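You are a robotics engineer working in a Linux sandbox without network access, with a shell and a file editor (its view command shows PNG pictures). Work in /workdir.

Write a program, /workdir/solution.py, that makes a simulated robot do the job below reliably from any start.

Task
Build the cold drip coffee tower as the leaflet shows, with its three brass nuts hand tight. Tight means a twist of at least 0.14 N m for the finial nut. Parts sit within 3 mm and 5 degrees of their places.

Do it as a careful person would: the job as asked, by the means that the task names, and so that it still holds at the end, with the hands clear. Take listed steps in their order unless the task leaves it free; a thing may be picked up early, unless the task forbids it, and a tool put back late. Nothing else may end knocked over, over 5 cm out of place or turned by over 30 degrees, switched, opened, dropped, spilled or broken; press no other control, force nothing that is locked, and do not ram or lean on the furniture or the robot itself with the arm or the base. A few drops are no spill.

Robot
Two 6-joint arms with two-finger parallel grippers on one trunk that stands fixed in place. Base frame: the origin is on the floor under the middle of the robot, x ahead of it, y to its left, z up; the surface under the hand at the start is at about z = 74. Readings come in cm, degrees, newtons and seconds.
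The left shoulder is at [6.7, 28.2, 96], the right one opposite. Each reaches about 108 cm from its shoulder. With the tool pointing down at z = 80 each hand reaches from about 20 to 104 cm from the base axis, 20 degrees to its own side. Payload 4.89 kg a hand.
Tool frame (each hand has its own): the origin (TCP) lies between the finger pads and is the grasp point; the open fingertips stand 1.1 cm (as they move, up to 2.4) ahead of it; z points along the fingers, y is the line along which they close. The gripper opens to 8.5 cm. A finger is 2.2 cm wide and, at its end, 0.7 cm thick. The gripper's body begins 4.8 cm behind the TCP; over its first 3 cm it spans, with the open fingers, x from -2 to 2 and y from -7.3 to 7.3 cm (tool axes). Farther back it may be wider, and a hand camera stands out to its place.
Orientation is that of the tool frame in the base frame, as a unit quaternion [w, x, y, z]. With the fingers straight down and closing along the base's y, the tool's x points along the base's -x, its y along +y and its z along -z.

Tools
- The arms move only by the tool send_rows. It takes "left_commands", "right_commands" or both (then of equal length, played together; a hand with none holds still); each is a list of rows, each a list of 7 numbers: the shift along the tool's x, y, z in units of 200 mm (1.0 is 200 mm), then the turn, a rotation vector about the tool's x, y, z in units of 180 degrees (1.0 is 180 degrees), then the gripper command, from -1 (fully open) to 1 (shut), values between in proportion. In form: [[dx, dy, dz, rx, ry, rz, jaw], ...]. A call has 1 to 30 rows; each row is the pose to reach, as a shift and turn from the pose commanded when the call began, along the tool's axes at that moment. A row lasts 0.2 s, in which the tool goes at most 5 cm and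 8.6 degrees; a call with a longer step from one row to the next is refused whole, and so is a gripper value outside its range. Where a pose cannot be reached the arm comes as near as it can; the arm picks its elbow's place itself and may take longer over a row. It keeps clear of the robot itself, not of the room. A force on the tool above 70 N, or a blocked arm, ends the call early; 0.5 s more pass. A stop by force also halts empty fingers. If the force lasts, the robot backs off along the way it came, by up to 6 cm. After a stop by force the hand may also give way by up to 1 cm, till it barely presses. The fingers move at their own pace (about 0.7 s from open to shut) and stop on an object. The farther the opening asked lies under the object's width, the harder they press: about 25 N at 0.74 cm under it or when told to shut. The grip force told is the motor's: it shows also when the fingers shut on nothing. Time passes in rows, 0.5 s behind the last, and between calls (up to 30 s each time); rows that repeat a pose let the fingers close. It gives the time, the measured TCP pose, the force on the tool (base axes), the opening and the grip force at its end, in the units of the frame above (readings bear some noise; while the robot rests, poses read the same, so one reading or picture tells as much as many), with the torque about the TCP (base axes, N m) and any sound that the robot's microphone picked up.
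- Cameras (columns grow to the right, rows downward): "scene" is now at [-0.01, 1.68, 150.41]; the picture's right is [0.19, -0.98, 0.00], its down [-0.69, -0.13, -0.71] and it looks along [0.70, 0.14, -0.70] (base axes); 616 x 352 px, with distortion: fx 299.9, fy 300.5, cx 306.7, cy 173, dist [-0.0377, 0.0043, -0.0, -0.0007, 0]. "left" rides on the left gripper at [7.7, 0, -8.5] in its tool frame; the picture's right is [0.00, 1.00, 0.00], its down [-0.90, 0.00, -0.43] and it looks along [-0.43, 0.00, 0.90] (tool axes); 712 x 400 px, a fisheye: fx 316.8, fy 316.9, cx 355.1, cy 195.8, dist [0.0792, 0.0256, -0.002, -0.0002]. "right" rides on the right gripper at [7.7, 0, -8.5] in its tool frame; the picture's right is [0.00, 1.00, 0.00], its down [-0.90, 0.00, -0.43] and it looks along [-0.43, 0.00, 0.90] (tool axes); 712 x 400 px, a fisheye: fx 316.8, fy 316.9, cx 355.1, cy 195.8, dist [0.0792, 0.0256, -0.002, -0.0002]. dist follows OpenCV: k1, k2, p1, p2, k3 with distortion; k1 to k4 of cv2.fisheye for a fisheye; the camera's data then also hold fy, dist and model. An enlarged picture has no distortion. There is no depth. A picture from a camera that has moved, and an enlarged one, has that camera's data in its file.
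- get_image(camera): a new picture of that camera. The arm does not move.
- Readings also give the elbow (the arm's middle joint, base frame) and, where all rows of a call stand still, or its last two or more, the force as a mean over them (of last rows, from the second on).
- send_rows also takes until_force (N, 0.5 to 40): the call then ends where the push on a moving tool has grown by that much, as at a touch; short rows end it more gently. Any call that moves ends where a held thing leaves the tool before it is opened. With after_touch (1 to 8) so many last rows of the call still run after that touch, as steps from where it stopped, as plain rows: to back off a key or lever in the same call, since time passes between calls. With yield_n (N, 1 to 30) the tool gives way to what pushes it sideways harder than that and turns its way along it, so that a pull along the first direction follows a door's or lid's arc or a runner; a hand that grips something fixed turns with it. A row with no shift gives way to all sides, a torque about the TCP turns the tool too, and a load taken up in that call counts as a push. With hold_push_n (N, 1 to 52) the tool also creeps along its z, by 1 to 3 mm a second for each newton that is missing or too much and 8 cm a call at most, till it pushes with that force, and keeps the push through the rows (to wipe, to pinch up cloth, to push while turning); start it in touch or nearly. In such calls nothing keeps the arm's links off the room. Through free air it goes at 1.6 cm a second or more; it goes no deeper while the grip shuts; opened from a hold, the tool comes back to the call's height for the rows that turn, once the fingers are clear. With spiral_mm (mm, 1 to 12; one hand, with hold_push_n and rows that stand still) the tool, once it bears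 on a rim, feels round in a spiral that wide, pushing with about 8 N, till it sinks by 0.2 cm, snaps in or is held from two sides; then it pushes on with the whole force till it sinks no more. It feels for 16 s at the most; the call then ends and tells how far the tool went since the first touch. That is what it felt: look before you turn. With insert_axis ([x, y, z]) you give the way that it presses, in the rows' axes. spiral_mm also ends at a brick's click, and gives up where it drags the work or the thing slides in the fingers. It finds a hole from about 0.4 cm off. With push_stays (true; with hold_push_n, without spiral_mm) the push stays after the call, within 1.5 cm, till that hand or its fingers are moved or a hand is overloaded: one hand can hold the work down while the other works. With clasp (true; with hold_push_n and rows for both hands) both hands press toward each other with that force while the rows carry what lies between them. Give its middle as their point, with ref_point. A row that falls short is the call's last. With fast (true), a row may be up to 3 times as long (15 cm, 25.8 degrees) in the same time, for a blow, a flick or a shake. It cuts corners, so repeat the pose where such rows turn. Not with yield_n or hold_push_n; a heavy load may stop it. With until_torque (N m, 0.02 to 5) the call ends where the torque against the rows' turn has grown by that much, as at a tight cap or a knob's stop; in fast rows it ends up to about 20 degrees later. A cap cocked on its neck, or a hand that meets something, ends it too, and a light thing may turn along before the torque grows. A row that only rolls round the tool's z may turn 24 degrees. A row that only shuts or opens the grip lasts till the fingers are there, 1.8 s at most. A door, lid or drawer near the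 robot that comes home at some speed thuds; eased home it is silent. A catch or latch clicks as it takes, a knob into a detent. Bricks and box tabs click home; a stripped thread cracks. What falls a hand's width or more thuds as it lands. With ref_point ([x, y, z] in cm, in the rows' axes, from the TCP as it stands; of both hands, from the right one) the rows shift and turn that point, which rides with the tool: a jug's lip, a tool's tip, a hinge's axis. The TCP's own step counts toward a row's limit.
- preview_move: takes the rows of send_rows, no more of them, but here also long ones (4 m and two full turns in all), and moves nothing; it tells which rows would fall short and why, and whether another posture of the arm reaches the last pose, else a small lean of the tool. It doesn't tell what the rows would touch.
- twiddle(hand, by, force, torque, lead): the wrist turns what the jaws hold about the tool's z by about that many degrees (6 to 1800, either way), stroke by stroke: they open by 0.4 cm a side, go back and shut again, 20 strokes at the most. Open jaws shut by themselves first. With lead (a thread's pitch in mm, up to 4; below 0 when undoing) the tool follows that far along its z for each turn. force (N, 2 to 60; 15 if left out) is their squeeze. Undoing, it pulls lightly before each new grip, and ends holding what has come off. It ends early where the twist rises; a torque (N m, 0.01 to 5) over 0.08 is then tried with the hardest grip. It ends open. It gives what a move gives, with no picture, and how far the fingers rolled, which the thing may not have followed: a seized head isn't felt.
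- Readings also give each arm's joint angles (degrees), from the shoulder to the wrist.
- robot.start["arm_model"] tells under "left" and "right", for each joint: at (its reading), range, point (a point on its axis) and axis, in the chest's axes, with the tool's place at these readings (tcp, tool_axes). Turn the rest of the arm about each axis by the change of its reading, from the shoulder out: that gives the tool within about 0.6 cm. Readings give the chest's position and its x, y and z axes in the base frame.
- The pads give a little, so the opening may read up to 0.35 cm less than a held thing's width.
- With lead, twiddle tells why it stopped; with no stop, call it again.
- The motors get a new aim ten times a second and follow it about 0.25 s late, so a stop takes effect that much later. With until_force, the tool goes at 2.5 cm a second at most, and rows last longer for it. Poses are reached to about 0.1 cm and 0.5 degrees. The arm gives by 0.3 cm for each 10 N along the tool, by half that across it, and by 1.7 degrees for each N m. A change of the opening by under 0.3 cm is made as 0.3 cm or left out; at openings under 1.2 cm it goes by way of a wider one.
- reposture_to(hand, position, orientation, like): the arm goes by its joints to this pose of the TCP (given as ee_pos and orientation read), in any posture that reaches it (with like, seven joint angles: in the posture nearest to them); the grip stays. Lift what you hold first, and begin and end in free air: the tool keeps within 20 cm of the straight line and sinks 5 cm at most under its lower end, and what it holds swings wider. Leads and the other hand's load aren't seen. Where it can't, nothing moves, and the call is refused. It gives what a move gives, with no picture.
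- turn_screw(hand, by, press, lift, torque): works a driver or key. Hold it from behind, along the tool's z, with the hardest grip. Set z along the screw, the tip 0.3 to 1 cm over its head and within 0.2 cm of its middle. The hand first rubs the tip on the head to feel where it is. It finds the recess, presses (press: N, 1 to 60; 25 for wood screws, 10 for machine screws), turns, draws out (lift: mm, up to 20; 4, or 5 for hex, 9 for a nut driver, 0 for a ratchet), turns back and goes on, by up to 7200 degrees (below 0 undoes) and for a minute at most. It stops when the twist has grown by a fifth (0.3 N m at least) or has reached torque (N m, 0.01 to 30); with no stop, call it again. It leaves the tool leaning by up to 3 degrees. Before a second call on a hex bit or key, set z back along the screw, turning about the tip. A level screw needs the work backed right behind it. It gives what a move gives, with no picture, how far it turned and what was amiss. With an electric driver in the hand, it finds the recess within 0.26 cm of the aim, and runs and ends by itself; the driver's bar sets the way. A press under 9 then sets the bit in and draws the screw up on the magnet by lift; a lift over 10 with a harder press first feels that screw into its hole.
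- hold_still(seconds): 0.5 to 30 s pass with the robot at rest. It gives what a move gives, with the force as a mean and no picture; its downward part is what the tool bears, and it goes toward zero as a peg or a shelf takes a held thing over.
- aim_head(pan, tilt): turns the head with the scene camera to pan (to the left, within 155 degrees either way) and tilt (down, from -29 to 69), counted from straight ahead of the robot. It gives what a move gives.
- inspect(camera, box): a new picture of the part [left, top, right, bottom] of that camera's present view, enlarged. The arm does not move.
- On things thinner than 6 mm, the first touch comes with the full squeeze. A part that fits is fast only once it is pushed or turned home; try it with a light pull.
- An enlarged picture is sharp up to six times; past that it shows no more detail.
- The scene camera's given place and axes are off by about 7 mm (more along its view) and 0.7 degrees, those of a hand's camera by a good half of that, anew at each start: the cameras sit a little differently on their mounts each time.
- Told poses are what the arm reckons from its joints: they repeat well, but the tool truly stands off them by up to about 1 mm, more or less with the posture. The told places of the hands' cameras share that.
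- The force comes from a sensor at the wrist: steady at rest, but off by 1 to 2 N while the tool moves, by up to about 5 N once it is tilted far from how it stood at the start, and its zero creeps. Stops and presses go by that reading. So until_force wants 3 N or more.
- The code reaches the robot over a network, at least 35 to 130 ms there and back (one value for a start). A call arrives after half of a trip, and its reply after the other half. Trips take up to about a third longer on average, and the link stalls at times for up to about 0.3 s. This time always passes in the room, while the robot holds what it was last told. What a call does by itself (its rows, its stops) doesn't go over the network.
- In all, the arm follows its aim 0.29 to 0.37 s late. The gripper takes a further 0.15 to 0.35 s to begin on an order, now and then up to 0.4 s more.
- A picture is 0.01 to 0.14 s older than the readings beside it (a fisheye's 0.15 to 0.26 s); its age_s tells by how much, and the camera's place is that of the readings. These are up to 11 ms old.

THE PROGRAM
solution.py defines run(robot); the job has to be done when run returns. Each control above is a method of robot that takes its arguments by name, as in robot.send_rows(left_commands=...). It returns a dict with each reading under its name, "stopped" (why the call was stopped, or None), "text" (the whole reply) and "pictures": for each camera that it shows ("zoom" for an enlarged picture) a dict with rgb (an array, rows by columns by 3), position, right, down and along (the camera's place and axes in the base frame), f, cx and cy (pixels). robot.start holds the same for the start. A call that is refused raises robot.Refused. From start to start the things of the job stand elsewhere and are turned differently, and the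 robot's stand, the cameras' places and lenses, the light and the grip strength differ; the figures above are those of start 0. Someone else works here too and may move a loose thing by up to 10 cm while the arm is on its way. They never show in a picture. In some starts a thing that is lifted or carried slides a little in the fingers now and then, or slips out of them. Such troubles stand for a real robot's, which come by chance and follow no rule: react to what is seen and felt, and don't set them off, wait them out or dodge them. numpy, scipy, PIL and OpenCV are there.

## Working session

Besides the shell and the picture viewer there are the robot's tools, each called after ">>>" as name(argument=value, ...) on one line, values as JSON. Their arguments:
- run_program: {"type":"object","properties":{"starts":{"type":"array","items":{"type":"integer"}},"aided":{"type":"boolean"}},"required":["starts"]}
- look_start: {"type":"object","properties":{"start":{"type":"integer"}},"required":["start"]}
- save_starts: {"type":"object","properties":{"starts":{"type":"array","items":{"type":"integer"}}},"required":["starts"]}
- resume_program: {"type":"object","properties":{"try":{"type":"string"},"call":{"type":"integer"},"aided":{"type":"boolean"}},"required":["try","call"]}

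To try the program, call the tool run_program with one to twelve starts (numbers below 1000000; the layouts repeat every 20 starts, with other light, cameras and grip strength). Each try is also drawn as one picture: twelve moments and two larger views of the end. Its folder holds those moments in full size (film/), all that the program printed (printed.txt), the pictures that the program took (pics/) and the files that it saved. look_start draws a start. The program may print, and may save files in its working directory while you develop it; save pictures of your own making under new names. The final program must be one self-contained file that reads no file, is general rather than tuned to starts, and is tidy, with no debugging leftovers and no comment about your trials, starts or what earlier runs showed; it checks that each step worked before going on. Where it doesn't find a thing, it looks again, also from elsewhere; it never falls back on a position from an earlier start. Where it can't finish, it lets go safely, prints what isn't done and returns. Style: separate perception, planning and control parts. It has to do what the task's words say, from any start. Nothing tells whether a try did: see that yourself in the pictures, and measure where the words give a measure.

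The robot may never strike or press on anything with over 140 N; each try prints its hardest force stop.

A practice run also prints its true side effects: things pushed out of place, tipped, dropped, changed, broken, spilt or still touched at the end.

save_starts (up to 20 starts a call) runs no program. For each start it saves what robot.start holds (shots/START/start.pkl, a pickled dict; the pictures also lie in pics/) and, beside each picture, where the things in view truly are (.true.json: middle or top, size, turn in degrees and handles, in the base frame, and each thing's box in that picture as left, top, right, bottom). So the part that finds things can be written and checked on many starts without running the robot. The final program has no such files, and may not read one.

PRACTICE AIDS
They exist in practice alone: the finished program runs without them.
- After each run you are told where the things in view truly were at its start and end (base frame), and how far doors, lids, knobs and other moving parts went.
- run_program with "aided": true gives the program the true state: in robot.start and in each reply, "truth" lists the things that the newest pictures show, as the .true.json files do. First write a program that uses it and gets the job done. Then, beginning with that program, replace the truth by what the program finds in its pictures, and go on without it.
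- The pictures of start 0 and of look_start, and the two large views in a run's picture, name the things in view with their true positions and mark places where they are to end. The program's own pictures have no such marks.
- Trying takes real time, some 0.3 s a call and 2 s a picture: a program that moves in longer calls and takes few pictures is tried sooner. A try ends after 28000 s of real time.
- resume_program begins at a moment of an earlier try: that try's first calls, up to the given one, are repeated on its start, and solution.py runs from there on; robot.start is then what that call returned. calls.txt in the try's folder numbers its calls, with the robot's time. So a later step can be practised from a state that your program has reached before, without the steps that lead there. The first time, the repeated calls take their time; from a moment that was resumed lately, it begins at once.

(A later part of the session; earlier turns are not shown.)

```bash
cd /workdir/dev; cat src/35_measure.py src/40_arm.py src/45_room.py
```

```text
def edge_scores(view, kind, likely, poses, scale, screens=NO_SCREENS):
    """How well a kind of thing's edges fit a picture at some poses near a likely one."""
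    back = inverse(likely)
    edges = seen_edges(SHAPES[kind], carry(back, view.eye[None])[0], carry(back, screens))
    edges = thinned(edges[view.shows(carry(likely, edges[:, :3]))], 240)
    if len(edges) < 10:
        return np.zeros(len(poses))
    small = view.at_scale(scale, place_of(likely))
    return in_batches(lambda some: small.edge_match(edges, some), poses)


def best_nudge(view, thing, screens, reach, pace, yaws):
    """The thing, shifted on the level and turned to where its edges fit best."""
    x, y, yaw = lattice(either_way(reach, pace), either_way(reach, pace), yaws if thing.shows_its_yaw else [0]).T
    poses = thing.nudged(x, y, yaw)
    scores = edge_scores(view, thing.kind, thing.pose, poses, 1.5 / pace, screens)
    scores *= 1 - 0.15 * (x * x + y * y) / reach ** 2
    return replace(thing, pose=poses[scores.argmax()], score=scores.max())


def standing(view, thing, within, screens):
    """Where a thing that is expected within so many cm of its pose really stands."""
    seen, loose = thing, may_lean(thing)
    if within > 0.3:
        seen = best_nudge(view, seen, screens, within, 0.12, either_way(7.5, 1.5))
    seen = best_nudge(view, seen, screens, 0.25, 0.05, either_way(1.5, 0.5))
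    middle = shift(*seen.middle)

    def moved(values):
        return middle @ step(values) @ inverse(middle) @ seen.pose

    spreads = [0.2, 0.2, *((0.2, 2, 2) if loose else (0.003, 0.003, 0.003)), 2 if thing.shows_its_yaw else 0.01]
    values, share = adjust(lambda values: [(view, SHAPES[thing.kind], moved(values), screens)],
                           spreads, (0.2, 0.12) * loose + (0.08, 0.05))
    return Thing(thing.kind, moved(values), share)


def tumbled(view, thing, screens):
    """How a small part that may have fallen any way up really rests near its pose."""
    rests = [np.eye(4), *turns(2, np.arange(0, 360, 15)) @ on_its_side(thing.kind)]
    rough = [best_nudge(view, Thing(thing.kind, thing.footing @ rest), screens, 1.2, 0.08, [0]) for rest in rests]
    return best_first(standing(view, guess, 0.35, screens) for guess in best_first(rough)[:4])[0]


def in_the_fingers(view, kind, grip):
    """How a part really sits in the fingers; grip is its expected pose in the tool's frame.

    It may sit a little aside or turned, it may have slid down, and a shelf may hang askew.
    """
    pads = view.tool @ shift(z=1.2)
    hold = inverse(pads) @ view.tool @ grip
    x, y, tilt, sunk = lattice(either_way(0.25, 0.05), either_way(0.15, 0.05), either_way(4, 1),
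                               np.arange(-0.1, 2.0, 0.05)).T
    poses = shifts(2, -sunk) @ pads @ shifts(0, x) @ shifts(1, y) @ turns(1, tilt) @ hold
    odds = 1.5 * (x * x + y * y) + 0.012 * tilt ** 2 + 0.08 * np.minimum(sunk / 0.2, 1) ** 2
    scores = edge_scores(view, kind, view.tool @ grip, poses, 30) * np.exp(-odds)

    def refined(best, spreads, windows):
        slid = sunk[best] * (sunk[best] > 0.12)

        def moved(values):
            return shift(z=values[6] - slid) @ pads @ step(values[:6]) @ hold

        values, share = adjust(lambda values: [(view, SHAPES[kind], moved(values), NO_SCREENS)], spreads, windows,
                               [x[best], y[best], 0, 0, tilt[best], 0, slid - sunk[best]])
        return Thing(kind, moved(values), share)

    snug, loose = [0.08, 0.08, 0.01, 0.2, 0.8, 0.4, 0.05], [0.3, 0.1, 0.01, 2, 5, 2, 0.3]
    in_place = np.argmax(scores * (sunk < 0.12))
    others = [refined(scores.argmax(), snug, (0.08, 0.05))]
    if kind == "shelf":
        others += [refined(best, loose, (0.7, 0.5, 0.3, 0.2, 0.12, 0.08, 0.05)) for best in (in_place, scores.argmax())]
    plain, other = refined(in_place, snug, (0.08, 0.05)), best_first(others)[0]
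    return other if other.score > plain.score + 0.06 else plain


def camera_mount(views, foot, windows):
    """How a hand's camera sits off its told place, from its views of the foot; and the foot."""
    def mount(values):
        return shift(*CAMERA_PLACE) @ step(values[:6]) @ shift(*-CAMERA_PLACE)

    def scene(values):
        for view in views:
            view.remount(mount(values))
        return [(view, SHAPES["foot"], foot.pose @ step(values[6:]), NO_SCREENS) for view in views]

    values, share = adjust(scene, [0.4, 0.4, 0.4, 0.5, 0.5, 0.5, 1, 1, 0.03, 0.03, 0.03, 3], windows)
    return mount(values), Thing("foot", foot.pose @ step(values[6:]), share)


# ======================================================================================
# Planning
# ======================================================================================

class Arm:
    """One arm with its elbow up. Its angles are heading, lean, elbow, wrist pitch, swing and roll."""

    UPPER, FORE, OFFSET, WRIST, HAND = 42.5, 39.2, 13.33, 10.0, 24.2
    LOW = np.array([-75, -40, 9, -100, -65, -172])
    HIGH = np.array([75, 105, 150, 60, 65, 172])

    def __init__(self, start, hand):
        self.inward = -1 if hand == "left" else 1
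        shoulder = np.array(start["arm_model"][hand]["point"][0]) @ np.array(start["chest axes"])
        self.base = shift(*(shoulder + start["chest position"]))

    def angles(self, tools):
        """The angles for tool poses; NaN where a pose is out of reach."""
        wrist = place_of(tools) - self.HAND * tools[..., :3, 2] - place_of(self.base)
        with np.errstate(invalid="ignore"):
            out = np.sqrt(wrist[..., 0] ** 2 + wrist[..., 1] ** 2 - self.OFFSET ** 2)
            heading = np.arctan2(wrist[..., 1], wrist[..., 0]) - np.arctan2(self.inward * self.OFFSET, out)
            local = turns(2, -np.degrees(heading)) @ tools
            pitch = np.arctan2(-local[..., 0, 2], -local[..., 2, 2])
            swing = np.arcsin(np.clip(local[..., 1, 2], -1, 1))
            roll = np.arctan2(-local[..., 1, 0], local[..., 1, 1])
            x, z = out - self.WRIST * np.cos(pitch), wrist[..., 2] + self.WRIST * np.sin(pitch)
            elbow = np.arccos((x * x + z * z - self.UPPER ** 2 - self.FORE ** 2) / (2 * self.UPPER * self.FORE))
            lean = np.arctan2(x, z) - np.arctan2(self.FORE * np.sin(elbow), self.UPPER + self.FORE * np.cos(elbow))
        return np.degrees(np.stack([heading, lean, elbow, pitch, swing, roll], -1))

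    def allows(self, angles):
        return ((angles >= self.LOW) & (angles <= self.HIGH)).all(-1)

    def joints(self, angles):
        """The places of the elbow and of the wrist's three joints."""
        heading, lean, elbow, pitch = np.moveaxis(np.radians(angles[..., :4]), -1, 0)
        zero = np.zeros_like(heading)
        first = self.UPPER * np.stack([np.sin(lean), zero, np.cos(lean)], -1)
        second = first + self.FORE * np.stack([np.sin(lean + elbow), zero, np.cos(lean + elbow)], -1)
        third = second + [0, self.inward * self.OFFSET, 0]
        fourth = third + self.WRIST * np.stack([np.cos(pitch), zero, -np.sin(pitch)], -1)
        return carry(self.base @ turns(2, angles[..., 0]), np.stack([first, second, third, fourth], -2))

    def tools(self, angles):
        poses = (turns(2, angles[..., 0]) @ turns(1, angles[..., 3]) @ turns(0, angles[..., 4])
                 @ turns(2, angles[..., 5]) @ pointing_down())
        poses[..., :3, 3] = self.joints(angles)[..., 3, :] + self.HAND * poses[..., :3, 2]
        return poses

    def reaches(self, tools):
        return self.allows(self.angles(tools))

    def link_spheres(self, angles):
        """Spheres (x, y, z, radius) that fill the forearm and the wrist."""
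        elbow, first, second, third = np.moveaxis(self.joints(angles), -2, 0)
        points = [elbow + (first - elbow) * share for share in (0.2, 0.4, 0.55, 0.7, 0.85, 1)]
        points = np.stack(points + [(first + second) / 2, second, third], -2)
        radii = np.broadcast_to([4.6, 4.6, 4.6, 4.6, 4.6, 5.8, 4.6, 5.8, 5.8], points.shape[:-1])
        return np.concatenate([points, radii[..., None]], -1)

    def line(self, start, goal):
        """Tool poses along the straight way."""
        count = int(np.linalg.norm(place_of(goal - start)) / 1.5) + 2
        return np.array([between(start, goal, share) for share in np.linspace(0, 1, count)])

    def sweep(self, start, goal):
        """Tool poses along the way on which every joint turns evenly."""
        first, last = self.angles(start), self.angles(goal)
        return self.tools(np.linspace(first, last, int(np.nan_to_num(np.abs(last - first)).max() / 1.5) + 2))

    def raised(self, tool, z):
        """The tool lifted to a height, and drawn toward the shoulder as far as that takes."""
        inward = np.r_[unit((place_of(self.base) - place_of(tool))[:2]), 0]
        poses = np.array([shift(*(pull * inward + UP * max(0, z - tool[2, 3]))) @ tool for pull in range(30)])
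        return poses[np.argmax(self.reaches(poses))]


HOMES = {"left": shift(45, 50, 110) @ pointing_down(), "right": shift(45, -50, 110) @ pointing_down()}


class Room:
    """All that an arm has to keep clear of."""

    def __init__(self, arms):
        self.arms, self.things, self.table, self.back = arms, [], None, None
        self.ys = np.arange(-80.0, 100.0)

    def furnish(self, things, table):
        self.things = things + [column for thing in things if thing.kind == "rack" for column in columns_on(thing)]
        self.table = table
        # Behind the farthest parts stands the leaflet; that side counts as a slope.
        self.back = np.full(len(self.ys), 98.0)
        for thing in things:
            x, y, _ = thing.outline().T
            aside = np.maximum(np.maximum(y.min() - self.ys, self.ys - y.max()) - 6, 0)
            self.back = np.maximum(self.back, x.max() + 2.5 - aside)

    def of_kind(self, kind, built_in=False):
        return [thing for thing in self.things if thing.kind == kind and thing.built_in == built_in]

    def loose_parts(self):
        return [thing for thing in self.things if not thing.built_in and thing.kind not in ("foot", "rack")]

    def imagined(self, without=(), added=()):
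        room = copy.copy(self)
        room.things = [thing for thing in self.things if thing not in without] + list(added)
        return room

    def gaps(self, hand, tools, opening, carried=None, target=None):
        """The free room round each sphere of an arm, its hand and the points that it carries."""
        arm, other = self.arms[hand], HANDS[hand == "left"]
        local = hand_spheres(opening)
        if carried is not None:
            local = np.r_[local, np.c_[carried, np.full(len(carried), 0.1)]]
        links = arm.link_spheres(arm.angles(tools))
        points = np.concatenate([carry(tools, local[:, :3]), links[..., :3]], -2)
        radii = np.r_[local[:, 3], links.reshape(-1, *links.shape[-2:])[0, :, 3]]
        x, y, z = np.moveaxis(points - UP * TABLE_Z, -1, 0)
        gaps = np.minimum(z, 0.87 * (np.interp(y, self.ys, self.back) + 0.55 * z - x))
        gaps = np.minimum(gaps, np.hypot(self.table.read(self.table.from_clutter, points),
                                         np.maximum(z - REST_HEIGHT, 0)))
        for *centre, radius in self.arms[other].link_spheres(self.arms[other].angles(HOMES[other]))[3:]:
            gaps = np.minimum(gaps, np.linalg.norm(points - centre, axis=-1) - radius - 4)
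        for thing in self.things:
            bulk = math.hypot(radius_of(thing.kind), height_of(thing.kind) / 2)
            near = np.linalg.norm(points - thing.middle, axis=-1) < bulk + radii + 4
            if near.any():
                doubt = 0 if thing.built_in or thing is target else 0.3
                gaps[near] = np.minimum(gaps[near], thing.gaps(points[near]) - doubt)
        return gaps - radii

    def effort(self, hand, tools, opening, target=None):
        """A cost for each row of tool poses; infinite if one is out of reach or touches something."""
        angles = self.arms[hand].angles(tools)
        possible = self.arms[hand].allows(angles).all(-1)
        costs = np.full(possible.shape, np.inf)
        if possible.any():
            gaps = self.gaps(hand, tools[possible], opening, target=target).min(1)
            heading, _, elbow, _, swing, roll = np.moveaxis(np.abs(angles[possible]).max(1), -1, 0)
            strain = (heading / 60) ** 2 + (swing / 45) ** 2 + (roll / 170) ** 2
            strain += np.maximum(35 - angles[possible][..., 2].min(1), 0) / 10
            tight = (np.maximum(1.6 - gaps, 0) ** 2).sum(1) * 0.4
            costs[possible] = np.where(gaps.min(1) > 0.08, strain + tight, np.inf)
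        return costs

    def route(self, hand, start, goal, opening, carried=None):
        """Legs of tool poses that lead from start to goal over all that is in the way, or None."""
        arm, best, best_spare = self.arms[hand], None, -np.inf
        hanging = np.r_[hand_spheres(opening)[:, :3], np.zeros((0, 3)) if carried is None else carried]
        depths = [pose[2, 3] - carry(pose, hanging)[:, 2].min() for pose in (start, goal)]
        for height in [0] * (apart(start, goal) < 6) + [11, 18, 25, 32, 39, 46]:
            over = [arm.raised(pose, TABLE_Z + height + depth) for pose, depth in zip((start, goal), depths)]
            legs = [arm.line(start, over[0]), arm.sweep(*over), arm.line(over[1], goal)]
            tools = np.concatenate(legs)
            if np.isnan(arm.angles(tools)).any():
                continue
            gaps = self.gaps(hand, tools, opening, carried)
            way = np.r_[0, np.cumsum(np.linalg.norm(np.diff(place_of(tools), axis=0), axis=1))][:, None]
            wanted = np.minimum(np.minimum(0.7 * gaps[0] + 0.1 * way, 0.7 * gaps[-1] + 0.1 * (way[-1] - way)), 2.5)
            spare = (gaps - wanted).min()
            if spare > -0.1:
                return legs
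            if (gaps > np.minimum(np.minimum(gaps[0], gaps[-1]), 0.1) - 0.05).all() and spare > best_spare:
                best, best_spare = legs, spare
        return best

    def outlooks(self, hand, point, distance, pitches=(-12, 8, 28)):
        """Free tool poses from which a hand's camera sees a point past its open fingers."""
        tools = np.array([shift(*point) @ pointing_down(yaw, pitch) @ turn(y=-12) @ shift(z=-distance) @ turn(y=12)
                          @ shift(*-CAMERA_PLACE) for pitch in pitches for yaw in range(0, 360, 30)])
        tools = tools[carry(tools, hand_spheres(WIDE_OPEN)[:, :3])[..., 2].min(1) > TABLE_Z + 12]
        return [tool for tool in tools if self.is_free(hand, tool)]

    def is_free(self, hand, tool):
        return self.arms[hand].reaches(tool) and self.gaps(hand, tool[None], WIDE_OPEN).min() > 2.5


def diverse(tools, count):
    """So many of the tool poses, turned as differently as can be."""
    chosen, tools = tools[:1], np.array(tools)
    while len(chosen) < min(count, len(tools)):
        nearness = np.max([np.einsum("nij,ij->n", tools[:, :3, :3], tool[:3, :3]) for tool in chosen], 0)
        chosen.append(tools[nearness.argmin()])
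    return chosen
```

```bash
cd /workdir/dev; cat src/50_grasp.py src/55_tow.py src/58_steps.py
```

```text
# For each kind: its width between the pads, the height of the fingertips on it, the greatest pitch.
GRIPS = {
    "carafe": (5.2, 5.9, 52), "funnel": (5.4, 0.6, 45), "filter holder": (6.0, 1.65, 52),
    "filter disc": (1.2, 0.65, 45), "barrel": (5.2, 2.8, 52), "spreader": (5.4, 0.7, 45), "nut": (2.2, 0.1, 45),
    "valve": (4.5, 2.0, 52), "water glass": (5.9, 5.5, 52), "lid": (1.6, 1.6, 45),
    "long column": (2.0, 8.0, 30), "studded column": (2.0, 6.2, 30),
}
# For each kind that can fall over: the height on its axis where it is then taken.
LYING_GRIPS = {"carafe": 6.6, "barrel": 3.0, "nut": 1.1, "valve": 2.6, "water glass": 5.5, "long column": 7.5,
               "studded column": 6.0}
PITCHES = (0, 15, -15, 30, -30, 38, -38, 45, -45, 52, -52)
SPARE_OPENING, RELEASE_OPENING = 1.4, 0.9


@dataclass
class Grasp:
    """The tool's pose in a part's frame, and what goes with it."""
    tool: np.ndarray
    width: float
    pitch: float
    back_off: float


@dataclass
class Move:
    """How a hand takes a thing to a seat. The spin is a turn of the thing that doesn't show."""
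    thing: Thing
    hand: str
    grasp: Grasp
    spin: np.ndarray
    seat: np.ndarray
    cost: float


def pinch(frame, width, low, pitch, top):
    """A grasp across the frame's y, with the fingertips at the height low."""
    sine, cosine = abs(math.sin(math.radians(pitch))), math.cos(math.radians(pitch))
    tool = shift(z=low + 0.5 + 0.6 * (sine + cosine)) @ pointing_down(0, pitch) @ shift(z=1.1 - finger_reach(width))
    return Grasp(frame @ tool, width, pitch, max(7.0, top - low + 3))


def lying_pinch(kind, pitch):
    """A grasp on a part that lies on its side: the fingertips go past its axis as far as the table allows."""
    width, sine, cosine = GRIPS[kind][0], abs(math.sin(math.radians(pitch))), math.cos(math.radians(pitch))
    past = min(1.1, (LYING_RADIUS[kind] - 0.15 - 1.1 * cosine) / sine)
    tool = shift(z=LYING_GRIPS[kind]) @ pointing_down(0, pitch) @ shift(z=past - finger_reach(width))
    return Grasp(tool, width, pitch, 7.0)


def grasps_of(thing):
    kind = thing.kind
    if thing.lying:
        return [lying_pinch(kind, side * pitch) for pitch in (38, 45, 52, 60, 90) for side in (1, -1)]
    if kind == "shelf":
        # One finger goes into the bore and the other outside an edge.
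        return [pinch(turn(z=yaw) @ shift(y=(edge + 1.75) / 2) @ turn(z=flip), edge - 1.75, 0.2, pitch, 8)
                for yaw, edge in ((0, 8.05), (90, 7.2), (180, 4.95), (270, 7.2))
                for flip in (0, 180) for pitch in (0, 10, -10, 20, -20)]
    width, low, steepest = GRIPS[kind]
    return [pinch(np.eye(4), width, low, pitch, height_of(kind)) for pitch in PITCHES if abs(pitch) <= steepest]


def spins_of(kind):
    return turns(2, np.arange(0, 360, 360 if kind == "shelf" else 90 if kind in ANGULAR else 10))


def first_lift(kind):
    """How far a thing has to go straight up: columns stand on pegs."""
    return 2.5 if kind in COLUMNS else 1.2


def hover_height(kind, depth=0.0):
    """How high over its seat a part is looked at, with the fingers clear of it afterwards."""
    low = GRIPS[kind][1] if kind in GRIPS else 0
    return max(depth + 4.0, height_of(kind) - low + 1.5)


def pick_efforts(room, hand, thing, grasp, spins):
    tools = thing.pose @ spins @ grasp.tool
    way_in = tools[:, None] @ shifts(2, -grasp.back_off * np.array([0, 0.12, 0.3, 0.6, 1]))
    lifted = shift(z=first_lift(thing.kind)) @ tools[:, None]
    askew = 20 * np.abs(tools[:, 2, 1])
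    return askew + room.effort(hand, np.concatenate([way_in, lifted], 1), grasp.width + SPARE_OPENING, target=thing)


def place_efforts(room, way, seats, hover):
    tools = seats @ way.grasp.tool
    way_in = shifts(2, hover * np.array([0, 0.15, 0.4, 0.7, 1])) @ tools[:, None]
    askew = 20 * np.abs(tools[:, 2, 1])
    return askew + room.imagined([way.thing]).effort(way.hand, way_in, way.grasp.width + RELEASE_OPENING)


def ways_to_pick(room, thing, pitches=(-90, 90)):
    """For each hand and grasp that can take a thing, the best spin. The seat is left open."""
    spins = spins_of(thing.kind)
    for grasp, hand in itertools.product(grasps_of(thing), HANDS):
        if pitches[0] <= grasp.pitch <= pitches[1]:
            costs = pick_efforts(room, hand, thing, grasp, spins) + abs(grasp.pitch) / 10 + (grasp.pitch > 30) * 3
            if np.isfinite(costs.min()):
                yield Move(thing, hand, grasp, spins[costs.argmin()], None, costs.min())


def can_pick(room, thing, pitches=(-90, 90)):
    return next(ways_to_pick(room, thing, pitches), None) is not None


def cheapest(moves):
    return min((move for move in moves if move and np.isfinite(move.cost)), key=lambda move: move.cost, default=None)


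def completed(room, way, seat, hover):
    """A way to pick, with the best spin for setting the thing on a seat."""
    seats = seat @ spins_of(way.thing.kind)
    costs = way.cost + place_efforts(room, way, seats, hover)
    return replace(way, seat=seats[costs.argmin()], cost=costs.min())


def fitting_move(room, thing, seat, hover):
    """A move into the tower: nuts need an upright tool, and the camera has to see the seat."""
    ways = ways_to_pick(room, thing, (0, 0) if thing.kind == "nut" else (-15, 30))
    return cheapest(completed(room, way, seat, hover) for way in ways)


def free_spots(room, thing, radius, keep_off=()):
    """Places with so much bare table round them for a thing, the handiest first."""
    table = room.table
    points = table.points[::6, ::6].reshape(-1, 3)
    gaps = np.minimum(table.read(table.inside, points) - 1, table.read(table.from_clutter, points))
    for other in room.things:
        if other is not thing:
            gaps = np.minimum(gaps, other.gaps(points, level=True) - (3 if other.kind == "foot" else 0))
    for pose in keep_off:
        gaps = np.minimum(gaps, np.linalg.norm(points - place_of(pose), axis=1) - radius_of("foot"))
    reach = np.array([np.linalg.norm((points - place_of(arm.base))[:, :2], axis=1) for arm in room.arms.values()])
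    costs = (np.maximum(radius + 7 - gaps, 0) + 0.04 * np.linalg.norm(points - place_of(thing.pose), axis=1)
             + np.maximum(reach.min(0) - 84, 0) + 0.15 * np.maximum(reach.max(0) - 88, 0))
    order = [k for k in np.argsort(costs) if gaps[k] > radius + 1.5 and points[k, 0] + radius < 97]
    spots = []
    for k in order:
        if len(spots) < 30 and all(np.linalg.norm(points[k] - spot) > 4 for spot in spots):
            spots.append(points[k])
    return [shift(*spot) for spot in spots]


def is_handy(room, thing):
    return can_pick(room, thing, (0, 0))


def setting_down(room, ways, useful, keep_off=(), lying=False):
    """One of some ways to pick a thing, completed by a free spot where useful(room, thing) holds; or None."""
    if not ways:
        return None
    thing = ways[0].thing
    kind, rest = thing.kind, on_its_side(thing.kind) if lying else np.eye(4)
    for spot in free_spots(room, thing, max(radius_of(kind), lying * height_of(kind) / 2), keep_off):
        for yaw in range(0, 360, 45 if Thing(kind, rest).shows_its_yaw else 360):
            move = cheapest(completed(room, way, spot @ turn(z=yaw) @ rest, hover_height(kind)) for way in ways)
            if move:
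                parked = Thing(kind, move.seat)
                if useful(room.imagined([thing], [parked]), parked):
                    return move
    return None


def best_ways(room, thing, pitches=(-90, 90)):
    return sorted(ways_to_pick(room, thing, pitches), key=lambda way: way.cost)[:10]


def parking_move(room, thing, useful=is_handy, keep_off=()):
    """A move to a free spot where useful(room, thing) holds afterwards, or None.

    A fallen part that can't be stood up at once is first laid down where it can.
    """
    move = setting_down(room, best_ways(room, thing, (-60, 60)), useful, keep_off)
    if move is None and thing.lying:
        return setting_down(room, best_ways(room, thing), lambda then, parked: can_pick(then, parked, (-45, -45)),
                            keep_off, lying=True)
    return move


def shedding_move(room, move):
    """The move under way, changed so that it ends on a free spot of the table."""
    for lying in (False, True)[:1 + (move.thing.kind in LYING_RADIUS)]:
        shed = setting_down(room, [move], can_pick, lying=lying)
        if shed:
            return shed
    raise Mishap(f"there is no free spot for the {move.thing.kind}")


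def barring(room, way):
    """The loose parts that keep the arm from picking in this way."""
    others = [part for part in room.loose_parts() if part is not way.thing]
    return [part for part in others if np.isinf(
        pick_efforts(room.imagined(others, [part]), way.hand, way.thing, way.grasp, way.spin[None])[0])]


def freeing_move(room, thing, useful=is_handy, keep_off=()):
    """A move that parks a thing or, where the arm can't get at it, one of the parts in the way."""
    move = parking_move(room, thing, useful, keep_off)
    if move:
        return move
    ways = ways_to_pick(room.imagined([part for part in room.loose_parts() if part is not thing]), thing)
    for way in sorted(ways, key=lambda way: len(barring(room, way)) + 0.1 * way.cost):
        for part in barring(room, way):
            move = parking_move(room, part, lambda then, parked: is_handy(then, parked)
                                and parked not in barring(then, way), keep_off)
            if move:
                return move
    return None


NUT_HOVER_Z = 107.5
TOW_STEP = 0.5


@dataclass
class Tow:
    """The foot is drawn by one of its pegs; path holds its poses on the way."""
    post: np.ndarray
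    path: np.ndarray
    in_the_way: list


def trailing(foot, post, headings, count):
    """The poses of the foot as a peg is drawn straight along each heading: it trails behind the peg."""
    ways = np.c_[np.cos(np.radians(headings)), np.sin(np.radians(headings))]
    pegs, yaws, path = np.tile((foot @ post)[:2, 3], (len(ways), 1)), np.full(len(ways), yaw_of(foot)), []
    lever = place_of(post) - place_of(FOOT_MIDDLE)
    for _ in range(count):
        poses = shifts(0, pegs[:, 0]) @ shifts(1, pegs[:, 1]) @ shift(z=foot[2, 3]) @ turns(2, yaws)
        path.append(poses @ inverse(post))
        arms = poses[:, :2, :3] @ lever
        swing = (arms[:, 0] * ways[:, 1] - arms[:, 1] * ways[:, 0]) / (9.0 ** 2 + lever @ lever)
        pegs, yaws = pegs + TOW_STEP * ways, yaws + np.degrees(swing) * TOW_STEP
    return np.stack(path, 1)


def site_faults(room, feet):
    """For poses of the foot: the least elbow bend that a nut leaves, and how far off the farther arm is."""
    tools = np.zeros(feet.shape[:-2] + (3, 4, 4)) + pointing_down()
    tools[..., :3, 3] = carry(feet, place_of(np.array(POSTS))) * (1, 1, 0) + UP * NUT_HOVER_Z
    bends = np.max([np.nan_to_num(arm.angles(tools)[..., 2]) for arm in room.arms.values()], 0).min(-1)
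    reach = [np.linalg.norm((place_of(feet) - place_of(arm.base))[..., :2], axis=-1) for arm in room.arms.values()]
    return bends, np.max(reach, 0)


def peg_moves(room, foot, post, heading):
    """The hands and grasps that can hold a peg, best first; across the pull the pads hold it best."""
    moves, spins, peg = [], post @ spins_of("foot"), 1.0
    for hand, pitch in itertools.product(HANDS, (0, 15, -15, 30, -30, 45, -45)):
        grasp = pinch(np.eye(4), peg, 2.25, pitch, 8)
        costs = pick_efforts(room, hand, foot, grasp, spins) + abs(pitch) / 10
        costs += 2 * np.abs((foot.pose @ spins)[:, :2, 0] @ heading)
        moves += [Move(foot, hand, grasp, spin, None, cost) for spin, cost in zip(spins, costs) if np.isfinite(cost)]
    return sorted(moves, key=lambda move: move.cost)


def plan_tow(room, foot):
    """The best straight pull that brings the tower's top within reach, or None if none is needed."""
    bend, reach = site_faults(room, foot.pose)
    if bend > 20 and reach < 88:
        return None
    rim = carry(FOOT_MIDDLE, np.array([(8 * a, 7.3 * b, 0) for a in np.linspace(-1, 1, 7)
                                       for b in np.linspace(-1, 1, 7) if max(abs(a), abs(b)) == 1]))
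    best, best_cost = None, np.inf
    for post in POSTS:
        headings = np.arange(100, 261, 5)
        paths = trailing(foot.pose, post, headings, 90)
        points = carry(paths, rim)
        fixed = room.table.read(room.table.from_clutter, points).min(-1)
        small = {}
        for thing in room.things:
            if thing.kind in SMALL_STOCK:
                gaps = Thing("foot", np.eye(4)).gaps(place_of(inverse(paths) @ thing.pose), level=True)
                small[thing] = np.minimum.accumulate(gaps - radius_of(thing.kind), 1) < min(1.5, 0.7 * (gaps[0, 0] - radius_of(thing.kind)))
            elif thing is not foot:
                fixed = np.minimum(fixed, thing.gaps(points, level=True).min(-1))
        lengths = np.arange(paths.shape[1]) * TOW_STEP
        allowed = fixed >= np.minimum(0.7 * fixed[0, 0] + 0.04 * lengths, 2)
        allowed &= room.table.read(room.table.inside, points).min(-1) > 1.5
        bends, reaches = site_faults(room, paths)
        lever = (foot.pose @ post - foot.pose @ FOOT_MIDDLE)[:2, 3]
        leading = np.c_[np.cos(np.radians(headings)), np.sin(np.radians(headings))] @ unit(lever)
        costs = (0.15 * lengths + 1.5 * sum(small.values()) + 0.5 * np.maximum(32 - bends, 0) + 30 * (bends < 22)
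                 + 0.5 * np.maximum(reaches - 82, 0) + 0.6 * np.maximum(5 - fixed, 0) + 2 * (1 - leading[:, None]))
        costs[~np.logical_and.accumulate(allowed, 1) | (lengths < 1)] = np.inf
        row, end = np.unravel_index(costs.argmin(), costs.shape)
        if costs[row, end] < best_cost and peg_moves(room, foot, post, unit(lever)):
            best_cost = costs[row, end]
            best = Tow(post, paths[row, :end + 1], [thing for thing in small if small[thing][row, end]])
    if bend > 20 and (best is None or len(best.path) < 6):
        return None
    if best is None:
        raise Mishap("there is no free way to draw the foot nearer")
    return best


def tow_move(room, foot, tow):
    """How to hold the peg for the next few cm of a tow, and the foot's poses on that leg."""
    leg = tow.path[:11]
    then = Thing("foot", leg[-1])
    for move in peg_moves(room, foot, tow.post, unit((leg[-1] @ tow.post - leg[0] @ tow.post)[:2, 3])):
        if np.isfinite(pick_efforts(room.imagined([foot], [then]), move.hand, then, move.grasp, move.spin[None])[0]):
            return move, leg
    raise Mishap("no arm can draw the foot nearer")


@dataclass(eq=False)
class Stage:
    """A part, its pose over the foot or the topmost shelf, and how deep it engages what bears it."""
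    kind: str
    base: str
    offset: np.ndarray
    depth: float

    @property
    def hover(self):
        return hover_height(self.kind, self.depth)


LEAFLET = [
    Stage("carafe", "foot", shift(z=2), 0.5),
    Stage("funnel", "foot", shift(z=9.08), 0.9),
    *[Stage("long column", "foot", post @ shift(z=2), 1.5) for post in POSTS],
    Stage("shelf", "foot", shift(z=13.8), 2.7),
    Stage("filter holder", "shelf", shift(z=-0.3), 1.5),
    Stage("filter disc", "shelf", shift(z=1.6), 1.2),
    Stage("barrel", "shelf", shift(z=2.0), 0.8),
    Stage("spreader", "shelf", shift(z=7.08), 0.7),
    *[Stage("studded column", "shelf", post @ shift(z=1.2), 1.5) for post in POSTS],
    Stage("shelf", "shelf", shift(z=11.2), 2.4),
    *[Stage("nut", "shelf", post @ shift(z=1.2), 1.2) for post in POSTS],
    Stage("valve", "shelf", shift(z=-0.2), 1.4),
    Stage("water glass", "shelf", shift(z=1.6), 1.6),
    Stage("lid", "shelf", shift(z=9.8), 0.8),
]


def base_of(room, stage):
    """The foot or shelf that a stage is measured from."""
    return max((thing for thing in room.things if thing.kind == stage.base and thing.built_in),
               key=lambda thing: thing.pose[2, 3])


def seat_of(room, stage):
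    return level(base_of(room, stage).pose) @ stage.offset


def with_stages(room, stages):
    """The room as it will be once these stages stand."""
    for stage in stages:
        room = room.imagined(added=[Thing(stage.kind, seat_of(room, stage), built_in=True)])
    return room


def rescuing_move(room, stages):
    """A move that fetches a part which the next stage would put out of the arms' reach, or None."""
    bare = room.imagined(room.loose_parts())
    for part in room.loose_parts():
        if part.kind != stages[0].kind and not can_pick(with_stages(bare, stages[:1]).imagined(added=[part]), part):
            move = freeing_move(room, part, lambda then, parked: can_pick(
                with_stages(then, stages[:[stage.kind for stage in stages].index(parked.kind)]), parked, (0, 15)))
            if move:
                return move
    return None


def next_move(room, stages):
    """The next move for the stages that are left, and the stage that it fits (None if it only parks)."""
    righting = (freeing_move(room, part) for part in room.loose_parts() if part.lying)
    move = next(filter(None, righting), None) or rescuing_move(room, stages)
    if move:
        return move, None
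    now = list(itertools.takewhile(lambda stage: stage.kind == stages[0].kind, stages))
    parts = room.of_kind(stages[0].kind)
    fits = [(fitting_move(room, part, seat_of(room, stage), stage.hover), stage) for stage in now for part in parts]
    if any(move for move, _ in fits):
        return min((fit for fit in fits if fit[0]), key=lambda fit: fit[0].cost)
    seat, hover = seat_of(room, now[0]), now[0].hover
    for plan, part in itertools.product((parking_move, freeing_move), parts):
        move = plan(room, part, lambda then, parked: fitting_move(then, parked, seat, hover))
        if move:
            return move, None
    raise Mishap(f"no arm finds a way to fit the {stages[0].kind}")
```

```bash
cd /workdir/dev; cat src/60_hand.py src/65_scout.py src/68_handle.py src/70_job.py
```

```text
# ======================================================================================
# Control
# ======================================================================================

ROW_UNITS = np.repeat([20.0, 180.0], 3)
ROWS_A_CALL = 25


def paced(tools, stride):
    """Poses for rows along a way: they start and end softly and shift by the stride at most."""
    steps = np.array([step_values(inverse(a) @ b) for a, b in zip(tools, tools[1:])])
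    lengths = np.maximum(np.linalg.norm(steps[:, :3], axis=1) / stride, np.linalg.norm(steps[:, 3:], axis=1) / 7)
    marks = np.r_[0, np.cumsum(lengths + 1e-6)]
    if marks[-1] < 0.01:
        return [tools[-1]]
    pace = np.arange(1, math.ceil(marks[-1]) + 4)
    pace = np.minimum(np.minimum(pace, pace[::-1]), 4)
    places = np.interp(np.cumsum(pace) / pace.sum() * marks[-1], marks, np.arange(len(tools)))
    firsts = np.minimum(places.astype(int), len(tools) - 2)
    return [between(tools[first], tools[first + 1], place - first) for first, place in zip(firsts, places)]


class Hand:
    """One arm's moves, its gripper and its camera.

    aim is the commanded pose. While the hand holds a thing, move is the move under way
    and hold is the thing's pose in the tool's frame.
    """

    def __init__(self, robot, name):
        self.robot, self.name, self.reply = robot, name, robot.start
        self.aim, self.opening, self.move, self.hold = self.tool, WIDE_OPEN, None, None
        self.lens, self.mount = robot.start["pictures"][name], np.eye(4)
        self.camera = inverse(self.tool) @ camera_pose(self.lens)

    def reading(self, what):
        return np.array(self.reply[f"{self.name}_{what}"], float)

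    @property
    def tool(self):
        pose = shift(*self.reading("ee_pos"))
        pose[:3, :3] = Rotation.from_quat(np.roll(self.reading("orientation"), -1)).as_matrix()
        return pose

    @property
    def width(self):
        return float(self.reading("width"))

    def send(self, tools, **options):
        """Plays a row for each tool pose; returns why that was stopped, or None."""
        jaw = float(np.clip(1 - 2 * self.opening / WIDE_OPEN, -1, 1))
        for first in range(0, len(tools), ROWS_A_CALL):
            some = tools[first:first + ROWS_A_CALL]
            rows = [[*map(float, step_values(inverse(self.aim) @ tool) / ROW_UNITS), jaw] for tool in some]
            self.reply, self.aim = self.robot.send_rows(**{f"{self.name}_commands": rows}, **options), some[-1]
            if self.reply["stopped"]:
                break
        astray = np.abs(step_values(inverse(self.aim) @ self.tool))
        if self.reply["stopped"] or astray[:3].max() > 0.3 or astray[3:].max() > 1.2:
            self.aim = self.tool
        if self.move:
            self.check_hold()
        return self.reply["stopped"]

    def check_hold(self):
        """Lets the held thing's pose ride along, and raises a setback if it has slipped out."""
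        thing = self.move.thing
        thing.pose = self.tool @ self.hold
        if abs(self.width - self.move.grasp.width) > 0.6:
            self.move = None
            raise Setback(f"the {thing.kind} slipped out of the fingers", thing)

    def follow(self, legs, stride):
        """Goes through free air along legs of tool poses, and comes to rest."""
        tools = [tool for leg in legs for tool in paced(leg, stride)]
        stop = self.send(tools + tools[-1:] * 2)
        if stop and self.move:
            self.rest()
        if stop:
            raise Setback(stop)
        self.aim = self.tool

    def glide(self, goal, stride=1.5):
        self.follow([[self.aim, goal]], stride)

    def rest(self):
        self.send([self.aim] * 3)

    def feel(self, goal, force, stride):
        """Goes straight toward a goal, but no farther than to a touch; returns why it stopped."""
        count = math.ceil(max(np.linalg.norm(place_of(goal - self.aim)) / stride, 1))
        return self.send([between(self.aim, goal, share) for share in np.linspace(0, 1, count + 1)[1:]] + [goal],
                         until_force=force)

    def feel_round(self, force):
        """Presses straight down, and feels round for the hole if it bears on a rim."""
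        down = [float(part) for part in -self.aim[2, :3]]
        self.send([self.aim] * 5, hold_push_n=force, spiral_mm=4, insert_axis=down)
        self.aim = self.tool

    def screw(self, degrees, torque):
        """Turns a nut clockwise in strokes, up to a torque; returns why it stopped. The fingers end open."""
        self.reply = self.robot.twiddle(hand=self.name, by=degrees, lead=1.0, torque=torque)
        self.aim, self.opening = self.tool, self.width
        return self.reply["stopped"]

    def grip(self, opening):
        self.opening = min(opening, WIDE_OPEN)
        self.send([self.aim])

    def zoom(self, box):
        picture = self.robot.inspect(camera=self.name, box=[int(side) for side in box])["pictures"]["zoom"]
        return View(picture, self.tool, self.width, self.mount)

    def look(self, points):
        """An enlarged picture that takes in these points."""
        lens = self.lens
        x, y, z = carry(inverse(self.tool @ self.mount @ self.camera), points).T
        angle = np.arctan2(np.hypot(x, y), z)
        bent = angle * np.polyval([*lens["dist"][::-1], 1], angle ** 2)
        pixels = lens["f"] * bent[:, None] * unit(np.c_[x, y]) + (lens["cx"], lens["cy"])
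        size = np.array(lens["rgb"].shape[1::-1])
        low, high = np.clip(pixels.min(0) - 8, 0, size - 20), np.clip(pixels.max(0) + 8, 20, size)
        return self.zoom([*low, *high])


class Hands:
    """Both hands, and their ways through the room. One works while the other waits at home."""

    def __init__(self, robot, room):
        self.named, self.room = {name: Hand(robot, name) for name in HANDS}, room

    def __iter__(self):
        return iter(self.named.values())

    def travel(self, hand, goal):
        """Takes a hand, and the thing that it holds, to a pose."""
        if not self.room.things:
            legs = [self.room.arms[hand.name].sweep(hand.aim, goal)]
        elif hand.move:
            held = hand.move.thing
            legs = self.room.imagined([held]).route(hand.name, hand.aim, goal, hand.width,
                                                    carry(inverse(hand.tool), held.outline(80)))
        else:
            legs = self.room.route(hand.name, hand.aim, goal, max(hand.opening, hand.width))
        if legs is None:
            raise Setback(f"the {hand.name} arm finds no free way")
        hand.follow(legs, 2.5 if hand.move else 4.0)

    def send_home(self, hand):
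        if apart(hand.aim, HOMES[hand.name]) > 1:
            self.travel(hand, HOMES[hand.name])

    def turn_to(self, name):
        """The hand of this name, with the other one out of its way."""
        self.send_home(self.named[HANDS[name == "left"]])
        return self.named[name]

    def reach(self, name, goal):
        hand = self.turn_to(name)
        self.travel(hand, goal)
        return hand


# Each station is a hand, the y of its camera and its yaw.
SURVEYS = (
    (("left", 58, -90), ("left", 42, 90), ("left", 22, 90), ("right", 0, -90), ("right", -20, -90), ("right", -38, 90)),
    (("right", -46, -90), ("right", -28, 90), ("right", -8, 90), ("left", 12, -90), ("left", 32, -90), ("left", 52, 90)),
)
SEEN = 0.22


class Scout:
    """Takes the hands' cameras round, and keeps the model of the room true to what they show."""

    def __init__(self, hands, room):
        self.hands, self.room = hands, room

    def survey(self, stations):
        """Pictures of the whole table, each with the hand that took it."""
        pictures = []
        for name, y, yaw in stations:
            tool = shift(83, y, 116) @ pointing_down(yaw, -12) @ shift(*-CAMERA_PLACE)
            if not self.room.things or self.room.is_free(name, tool):
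                hand = self.hands.reach(name, tool)
                hand.grip(WIDE_OPEN)
                pictures.append((hand, hand.zoom([155, 0, 555, 240])))
        return pictures

    def calibrate(self, foot):
        """Finds how each camera sits on its mount, from views of the foot; tells whether that worked."""
        for name in HANDS[::-1]:
            middle, views = place_of(foot.pose) + 2 * UP, []
            near, far = (self.room.outlooks(name, middle, distance, (-12, 8, 28, 45)) for distance in (28, 42))
            for tool in diverse(near, 3) + diverse(far[::-1], 2):
                views.append(self.hands.reach(name, tool).look(foot.outline()))
            mount, seen = camera_mount(views, foot, (1.5, 1.0, 0.6, 0.4, 0.25, 0.15, 0.1, 0.07))
            if seen.score < 0.45:
                return False
            self.hands.named[name].mount, foot.pose = mount, seen.pose
        return True

    def take_stock(self):
        """Finds every part, looking again from elsewhere while one is missing."""
        pictures, calibrated, missing = [], False, ["foot"]
        for stations in SURVEYS * 2:
            pictures = (pictures if calibrated else []) + self.survey(stations)
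            views = [view for _, view in pictures]
            if not calibrated:
                large = large_things(views, slack=0.9)
                self.room.furnish(large, TableMap(views, large))
                calibrated = any(self.calibrate(foot) for foot in self.room.of_kind("foot"))
            if calibrated:
                for hand, view in pictures:
                    view.remount(hand.mount)
                things = large_things(views)
                things += small_things(views, things)
                self.room.furnish(things, TableMap(views, things))
                missing = Counter(LARGE_STOCK + SMALL_STOCK) - Counter(thing.kind for thing in things)
                if not missing:
                    return
        raise Mishap("can't find the " + " and the ".join(missing))

    def confirm(self, view, thing, within):
        """Whether a picture shows a thing near its pose; if so, notes where exactly it stands."""
        near = [other for other in self.room.things if other is not thing and apart(other.pose, thing.pose) < 12]
        seen = standing(view, thing, within, screens_of(near))
        if seen.score > SEEN:
            thing.pose = seen.pose
        return seen.score > SEEN

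    def views_round(self, name, points, distance, count):
        """Pictures of some points by one hand, from one side after another."""
        for tool in diverse(self.room.outlooks(name, points.mean(0), distance, (-12, 8, 28, 45)), count):
            hand = self.hands.reach(name, tool)
            hand.grip(WIDE_OPEN)
            yield hand.look(points)

    def nearer_first(self, thing):
        return sorted(HANDS, key=lambda name: apart(self.room.arms[name].base, thing.pose))

    def confirm_from_elsewhere(self, thing, within):
        return any(self.confirm(view, thing, within) for name in self.nearer_first(thing)
                   for view in self.views_round(name, thing.outline(), 24, 2))

    def find_again(self, thing):
        """Looks for a thing round the place where it was, and then over the whole table."""
        last, others = thing.middle[:2], [other for other in self.room.things if other is not thing]
        round_it = np.r_[last, TABLE_Z] + ring(12 + max(radius_of(thing.kind), height_of(thing.kind) / 2), 0)
        self.room.things, views, seen = others, [], None
        for name in self.nearer_first(thing):
            views += self.views_round(name, round_it, 38, 3)
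            seen = strayed(views, thing.kind, others, (last - 13, last + 13))
            if seen and seen.score > 0.25:
                break
        for stations in SURVEYS:
            if not seen:
                seen = strayed([view for _, view in self.survey(stations)], thing.kind, others, WORK_AREA)
        if not seen:
            raise Mishap(f"the {thing.kind} can't be found")
        thing.pose, self.room.things = seen.pose, others + [thing]


TOUCH, PUSH = 5.0, 14.0
HOME_WITHIN = 0.25
NUT_START, NUT_TORQUE = 0.6, 0.2


class Fitter:
    """Carries out moves, and checks each by touch and by sight."""

    def __init__(self, hands, scout, room):
        self.hands, self.scout, self.room = hands, scout, room

    def expect(self, hand, thing, within):
        if not self.scout.confirm(hand.look(thing.outline()), thing, within):
            raise Setback(f"the {thing.kind} isn't where it should be", thing)

    def take(self, move):
        """Closes the fingers on a thing."""
        hand, thing, grasp = self.hands.turn_to(move.hand), move.thing, move.grasp
        hand.opening = min(grasp.width + SPARE_OPENING, WIDE_OPEN)
        self.hands.travel(hand, thing.pose @ move.spin @ grasp.tool @ shift(z=-grasp.back_off))
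        self.expect(hand, thing, 1.0)
        goal = thing.pose @ move.spin @ grasp.tool
        hand.glide(goal @ shift(z=-grasp.back_off))
        hand.feel(goal, TOUCH, 0.4)
        there = np.linalg.norm(place_of(goal - hand.tool)) < 0.4
        if there:
            hand.grip(grasp.width - 1.0)
        if not there or abs(hand.width - grasp.width) > 0.4:
            self.withdraw(hand, grasp)
            raise Setback(f"the fingers didn't get hold of the {thing.kind}", thing)
        return hand

    def withdraw(self, hand, grasp):
        hand.grip(grasp.width + SPARE_OPENING)
        hand.glide(hand.aim @ shift(z=-grasp.back_off))

    def lift(self, move):
        hand, thing = self.take(move), move.thing
        if thing.kind == "shelf" and thing.pose[2, 3] > TABLE_Z + 0.4:
            self.room.table.add_clutter(thing)
        hand.move, hand.hold = move, inverse(move.grasp.tool)
        hand.glide(shift(z=first_lift(thing.kind)) @ hand.aim, 0.5)
        return hand

    def check_grip(self, hand, view):
        """Notes how the held thing really sits in the fingers."""
        seen = in_the_fingers(view, hand.move.thing.kind, inverse(hand.move.grasp.tool))
        if seen.score > SEEN:
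            hand.hold = inverse(view.tool) @ seen.pose

    def lower(self, hand, seat, depth, force=TOUCH):
        """Lowers the held thing till it bears; returns how high over its seat that was."""
        goal = seat @ inverse(hand.hold)
        hand.glide(shift(z=depth + 2.0) @ goal)
        if not hand.feel(shift(z=depth + 0.5) @ goal, force, 0.3):
            goal = shift(*0.7 * (seat - hand.move.thing.pose)[:2, 3]) @ goal
            hand.glide(shift(z=depth + 0.4) @ goal)
            hand.feel(shift(z=-1.2) @ goal, force, 0.12)
        return (hand.move.thing.pose - seat)[2, 3]

    def let_go(self, hand, grasp, hover):
        hand.move = None
        hand.grip(grasp.width + RELEASE_OPENING)
        hand.glide(shift(z=hover) @ hand.aim, 1.0)

    def set_down(self, hand, move):
        """Stands the held thing on the table."""
        thing, hover = move.thing, hover_height(move.thing.kind)
        self.hands.travel(hand, shift(z=hover) @ move.seat @ move.grasp.tool)
        self.check_grip(hand, hand.look(thing.outline()))
        if self.lower(hand, move.seat, 0) > 1.0:
            self.room.table.add_clutter(Thing(thing.kind, move.seat))
            hand.glide(shift(z=hover) @ hand.aim)
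            raise Setback(f"something lies where the {thing.kind} was to stand")
        thing.pose = move.seat
        self.let_go(hand, move.grasp, hover)
        self.expect(hand, thing, 1.0)

    def park(self, move):
        self.set_down(self.lift(move), move)

    def draw(self, move, leg):
        """Draws the foot along by a peg."""
        hand = self.take(move)
        hand.send([pose @ move.spin @ move.grasp.tool for pose in leg])
        move.thing.pose = leg[-1]
        self.withdraw(hand, move.grasp)
        self.expect(hand, move.thing, 1.5)

    def sight_base(self, view, base):
        if not any(self.scout.confirm(view, base, within) for within in (0.3, 1.2)):
            raise Setback(f"the {base.kind} isn't where it should be", base)

    def insert(self, hand, move, stage):
        """Brings the held part onto its seat, looking anew before each try; returns the seat."""
        thing, base = move.thing, base_of(self.room, stage)
        spin = inverse(seat_of(self.room, stage)) @ move.seat
        raised = NUT_START if thing.kind == "nut" else 0
        for attempt in range(3):
            self.hands.travel(hand, shift(z=stage.hover) @ move.seat @ move.grasp.tool)
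            view = hand.look(thing.outline() if thing.kind == "shelf" else np.r_[thing.outline(), base.outline()])
            self.check_grip(hand, view)
            if thing.kind != "shelf":
                self.sight_base(view, base)
            seat = seat_of(self.room, stage) @ spin
            proud = self.lower(hand, seat, stage.depth) - raised
            if HOME_WITHIN < proud < stage.depth - 0.4 - raised:
                hand.feel(shift(z=-proud - 0.8) @ hand.aim, PUSH, 0.12)
            elif HOME_WITHIN < proud and attempt:
                hand.feel_round(PUSH)
            if (thing.pose - seat)[2, 3] - raised < HOME_WITHIN:
                return seat
            hand.glide(shift(z=stage.hover - proud) @ hand.aim, 0.5)
        raise Setback(f"the {thing.kind} doesn't go home")

    def tighten(self, hand, nut, grasp):
        """Screws the held nut down; tells whether it came tight after its full run of thread."""
        hand.move, arm = None, self.room.arms[hand.name]
        deep = nut.pose @ shift(z=0.15) @ grasp.tool
        for run_of_thread in range(10):
            stop = hand.screw(450, NUT_TORQUE)
            hand.follow([arm.sweep(hand.aim, deep)], 0.5)
            if stop:
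                break
        tight = bool(stop) and "torque" in stop and run_of_thread >= 3
        if tight:
            # The columns have turned along within their play; they are eased back square.
            hand.grip(grasp.width - 1.0)
            hand.send([hand.aim @ turn(z=-angle) for angle in np.linspace(1.5, 9, 6)], until_torque=0.06)
        return tight

    def fit(self, move, stage):
        """Builds a part into the tower."""
        thing, base = move.thing, base_of(self.room, stage)
        if thing.kind == "shelf":
            # A held shelf hides what it is set on, so that is measured first.
            hand = self.hands.reach(move.hand, shift(z=stage.hover) @ move.seat @ move.grasp.tool)
            self.sight_base(hand.look(base.outline()), base)
        hand = self.lift(move)
        thing.pose = self.insert(hand, move, stage)
        tight = thing.kind != "nut" or self.tighten(hand, thing, move.grasp)
        thing.built_in = tight
        self.let_go(hand, move.grasp, stage.hover)
        if not (self.scout.confirm(hand.look(thing.outline()), thing, 0.3)
                or self.scout.confirm_from_elsewhere(thing, 0.3)):
            thing.built_in = False
            raise Setback(f"the {thing.kind} didn't stay on its seat", thing)
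        if not tight:
            raise Mishap("a nut doesn't come tight")


# ======================================================================================
# The job
# ======================================================================================

MOST_SETBACKS = 30


class Job:
    """Works through the leaflet, and plans anew after each setback."""

    def __init__(self, robot):
        self.room = Room({name: Arm(robot.start, name) for name in HANDS})
        self.hands = Hands(robot, self.room)
        self.scout = Scout(self.hands, self.room)
        self.fitter = Fitter(self.hands, self.scout, self.room)
        self.stage_of, self.lost = {}, []

    @property
    def stages(self):
        """The stages that are left."""
        done = [stage for thing, stage in self.stage_of.items() if thing.built_in]
        return [stage for stage in LEAFLET if stage not in done]

    def shed(self):
        """Stands whatever is held on the table."""
        for hand in self.hands:
            if hand.move:
                self.fitter.set_down(hand, shedding_move(self.room, hand.move))

    def seek(self, thing):
        if thing.kind == "foot" and self.stages == LEAFLET:
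            thing.built_in = False
        if not thing.built_in:
            self.scout.find_again(thing)
        elif not self.scout.confirm_from_elsewhere(thing, 2.0):
            raise Mishap(f"the tower's {thing.kind} can't be found")

    def site_foot(self, foot):
        """One step toward having the foot where the arms reach the tower's top."""
        tow = plan_tow(self.room, foot)
        if tow is None:
            foot.built_in = True
        elif not tow.in_the_way:
            self.fitter.draw(*tow_move(self.room, foot, tow))
        else:
            moves = (freeing_move(self.room, part, keep_off=tow.path) for part in tow.in_the_way)
            move = next(filter(None, moves), None)
            if move is None:
                raise Mishap("the foot's way can't be cleared")
            self.fitter.park(move)

    def advance(self):
        self.shed()
        if self.lost:
            self.seek(self.lost[0])
            del self.lost[0]
        elif self.room.of_kind("foot"):
            self.site_foot(*self.room.of_kind("foot"))
        else:
            move, stage = next_move(self.room, self.stages)
            if stage:
                self.stage_of[move.thing] = stage
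                self.fitter.fit(move, stage)
            else:
                self.fitter.park(move)

    def build(self):
        self.scout.take_stock()
        setbacks = 0
        while self.stages:
            try:
                self.advance()
            except Setback as setback:
                print("Setback:", setback)
                setbacks += 1
                if setbacks > MOST_SETBACKS:
                    raise Mishap("there were too many setbacks") from setback
                if setback.thing and setback.thing not in self.lost:
                    self.lost.append(setback.thing)

    def leave(self):
        """Lets go of everything and takes the hands clear."""
        self.shed()
        for hand in self.hands:
            self.hands.send_home(hand)


def run(robot):
    job = Job(robot)
    for part in (job.build, job.leave):
        try:
            part()
        except (Mishap, Setback, robot.Refused) as trouble:
            print("Stopped:", trouble)
    if job.stages:
        print("Not done:", ", ".join(stage.kind for stage in job.stages))
    else:
        print("The tower stands, with its three nuts tight.")
```

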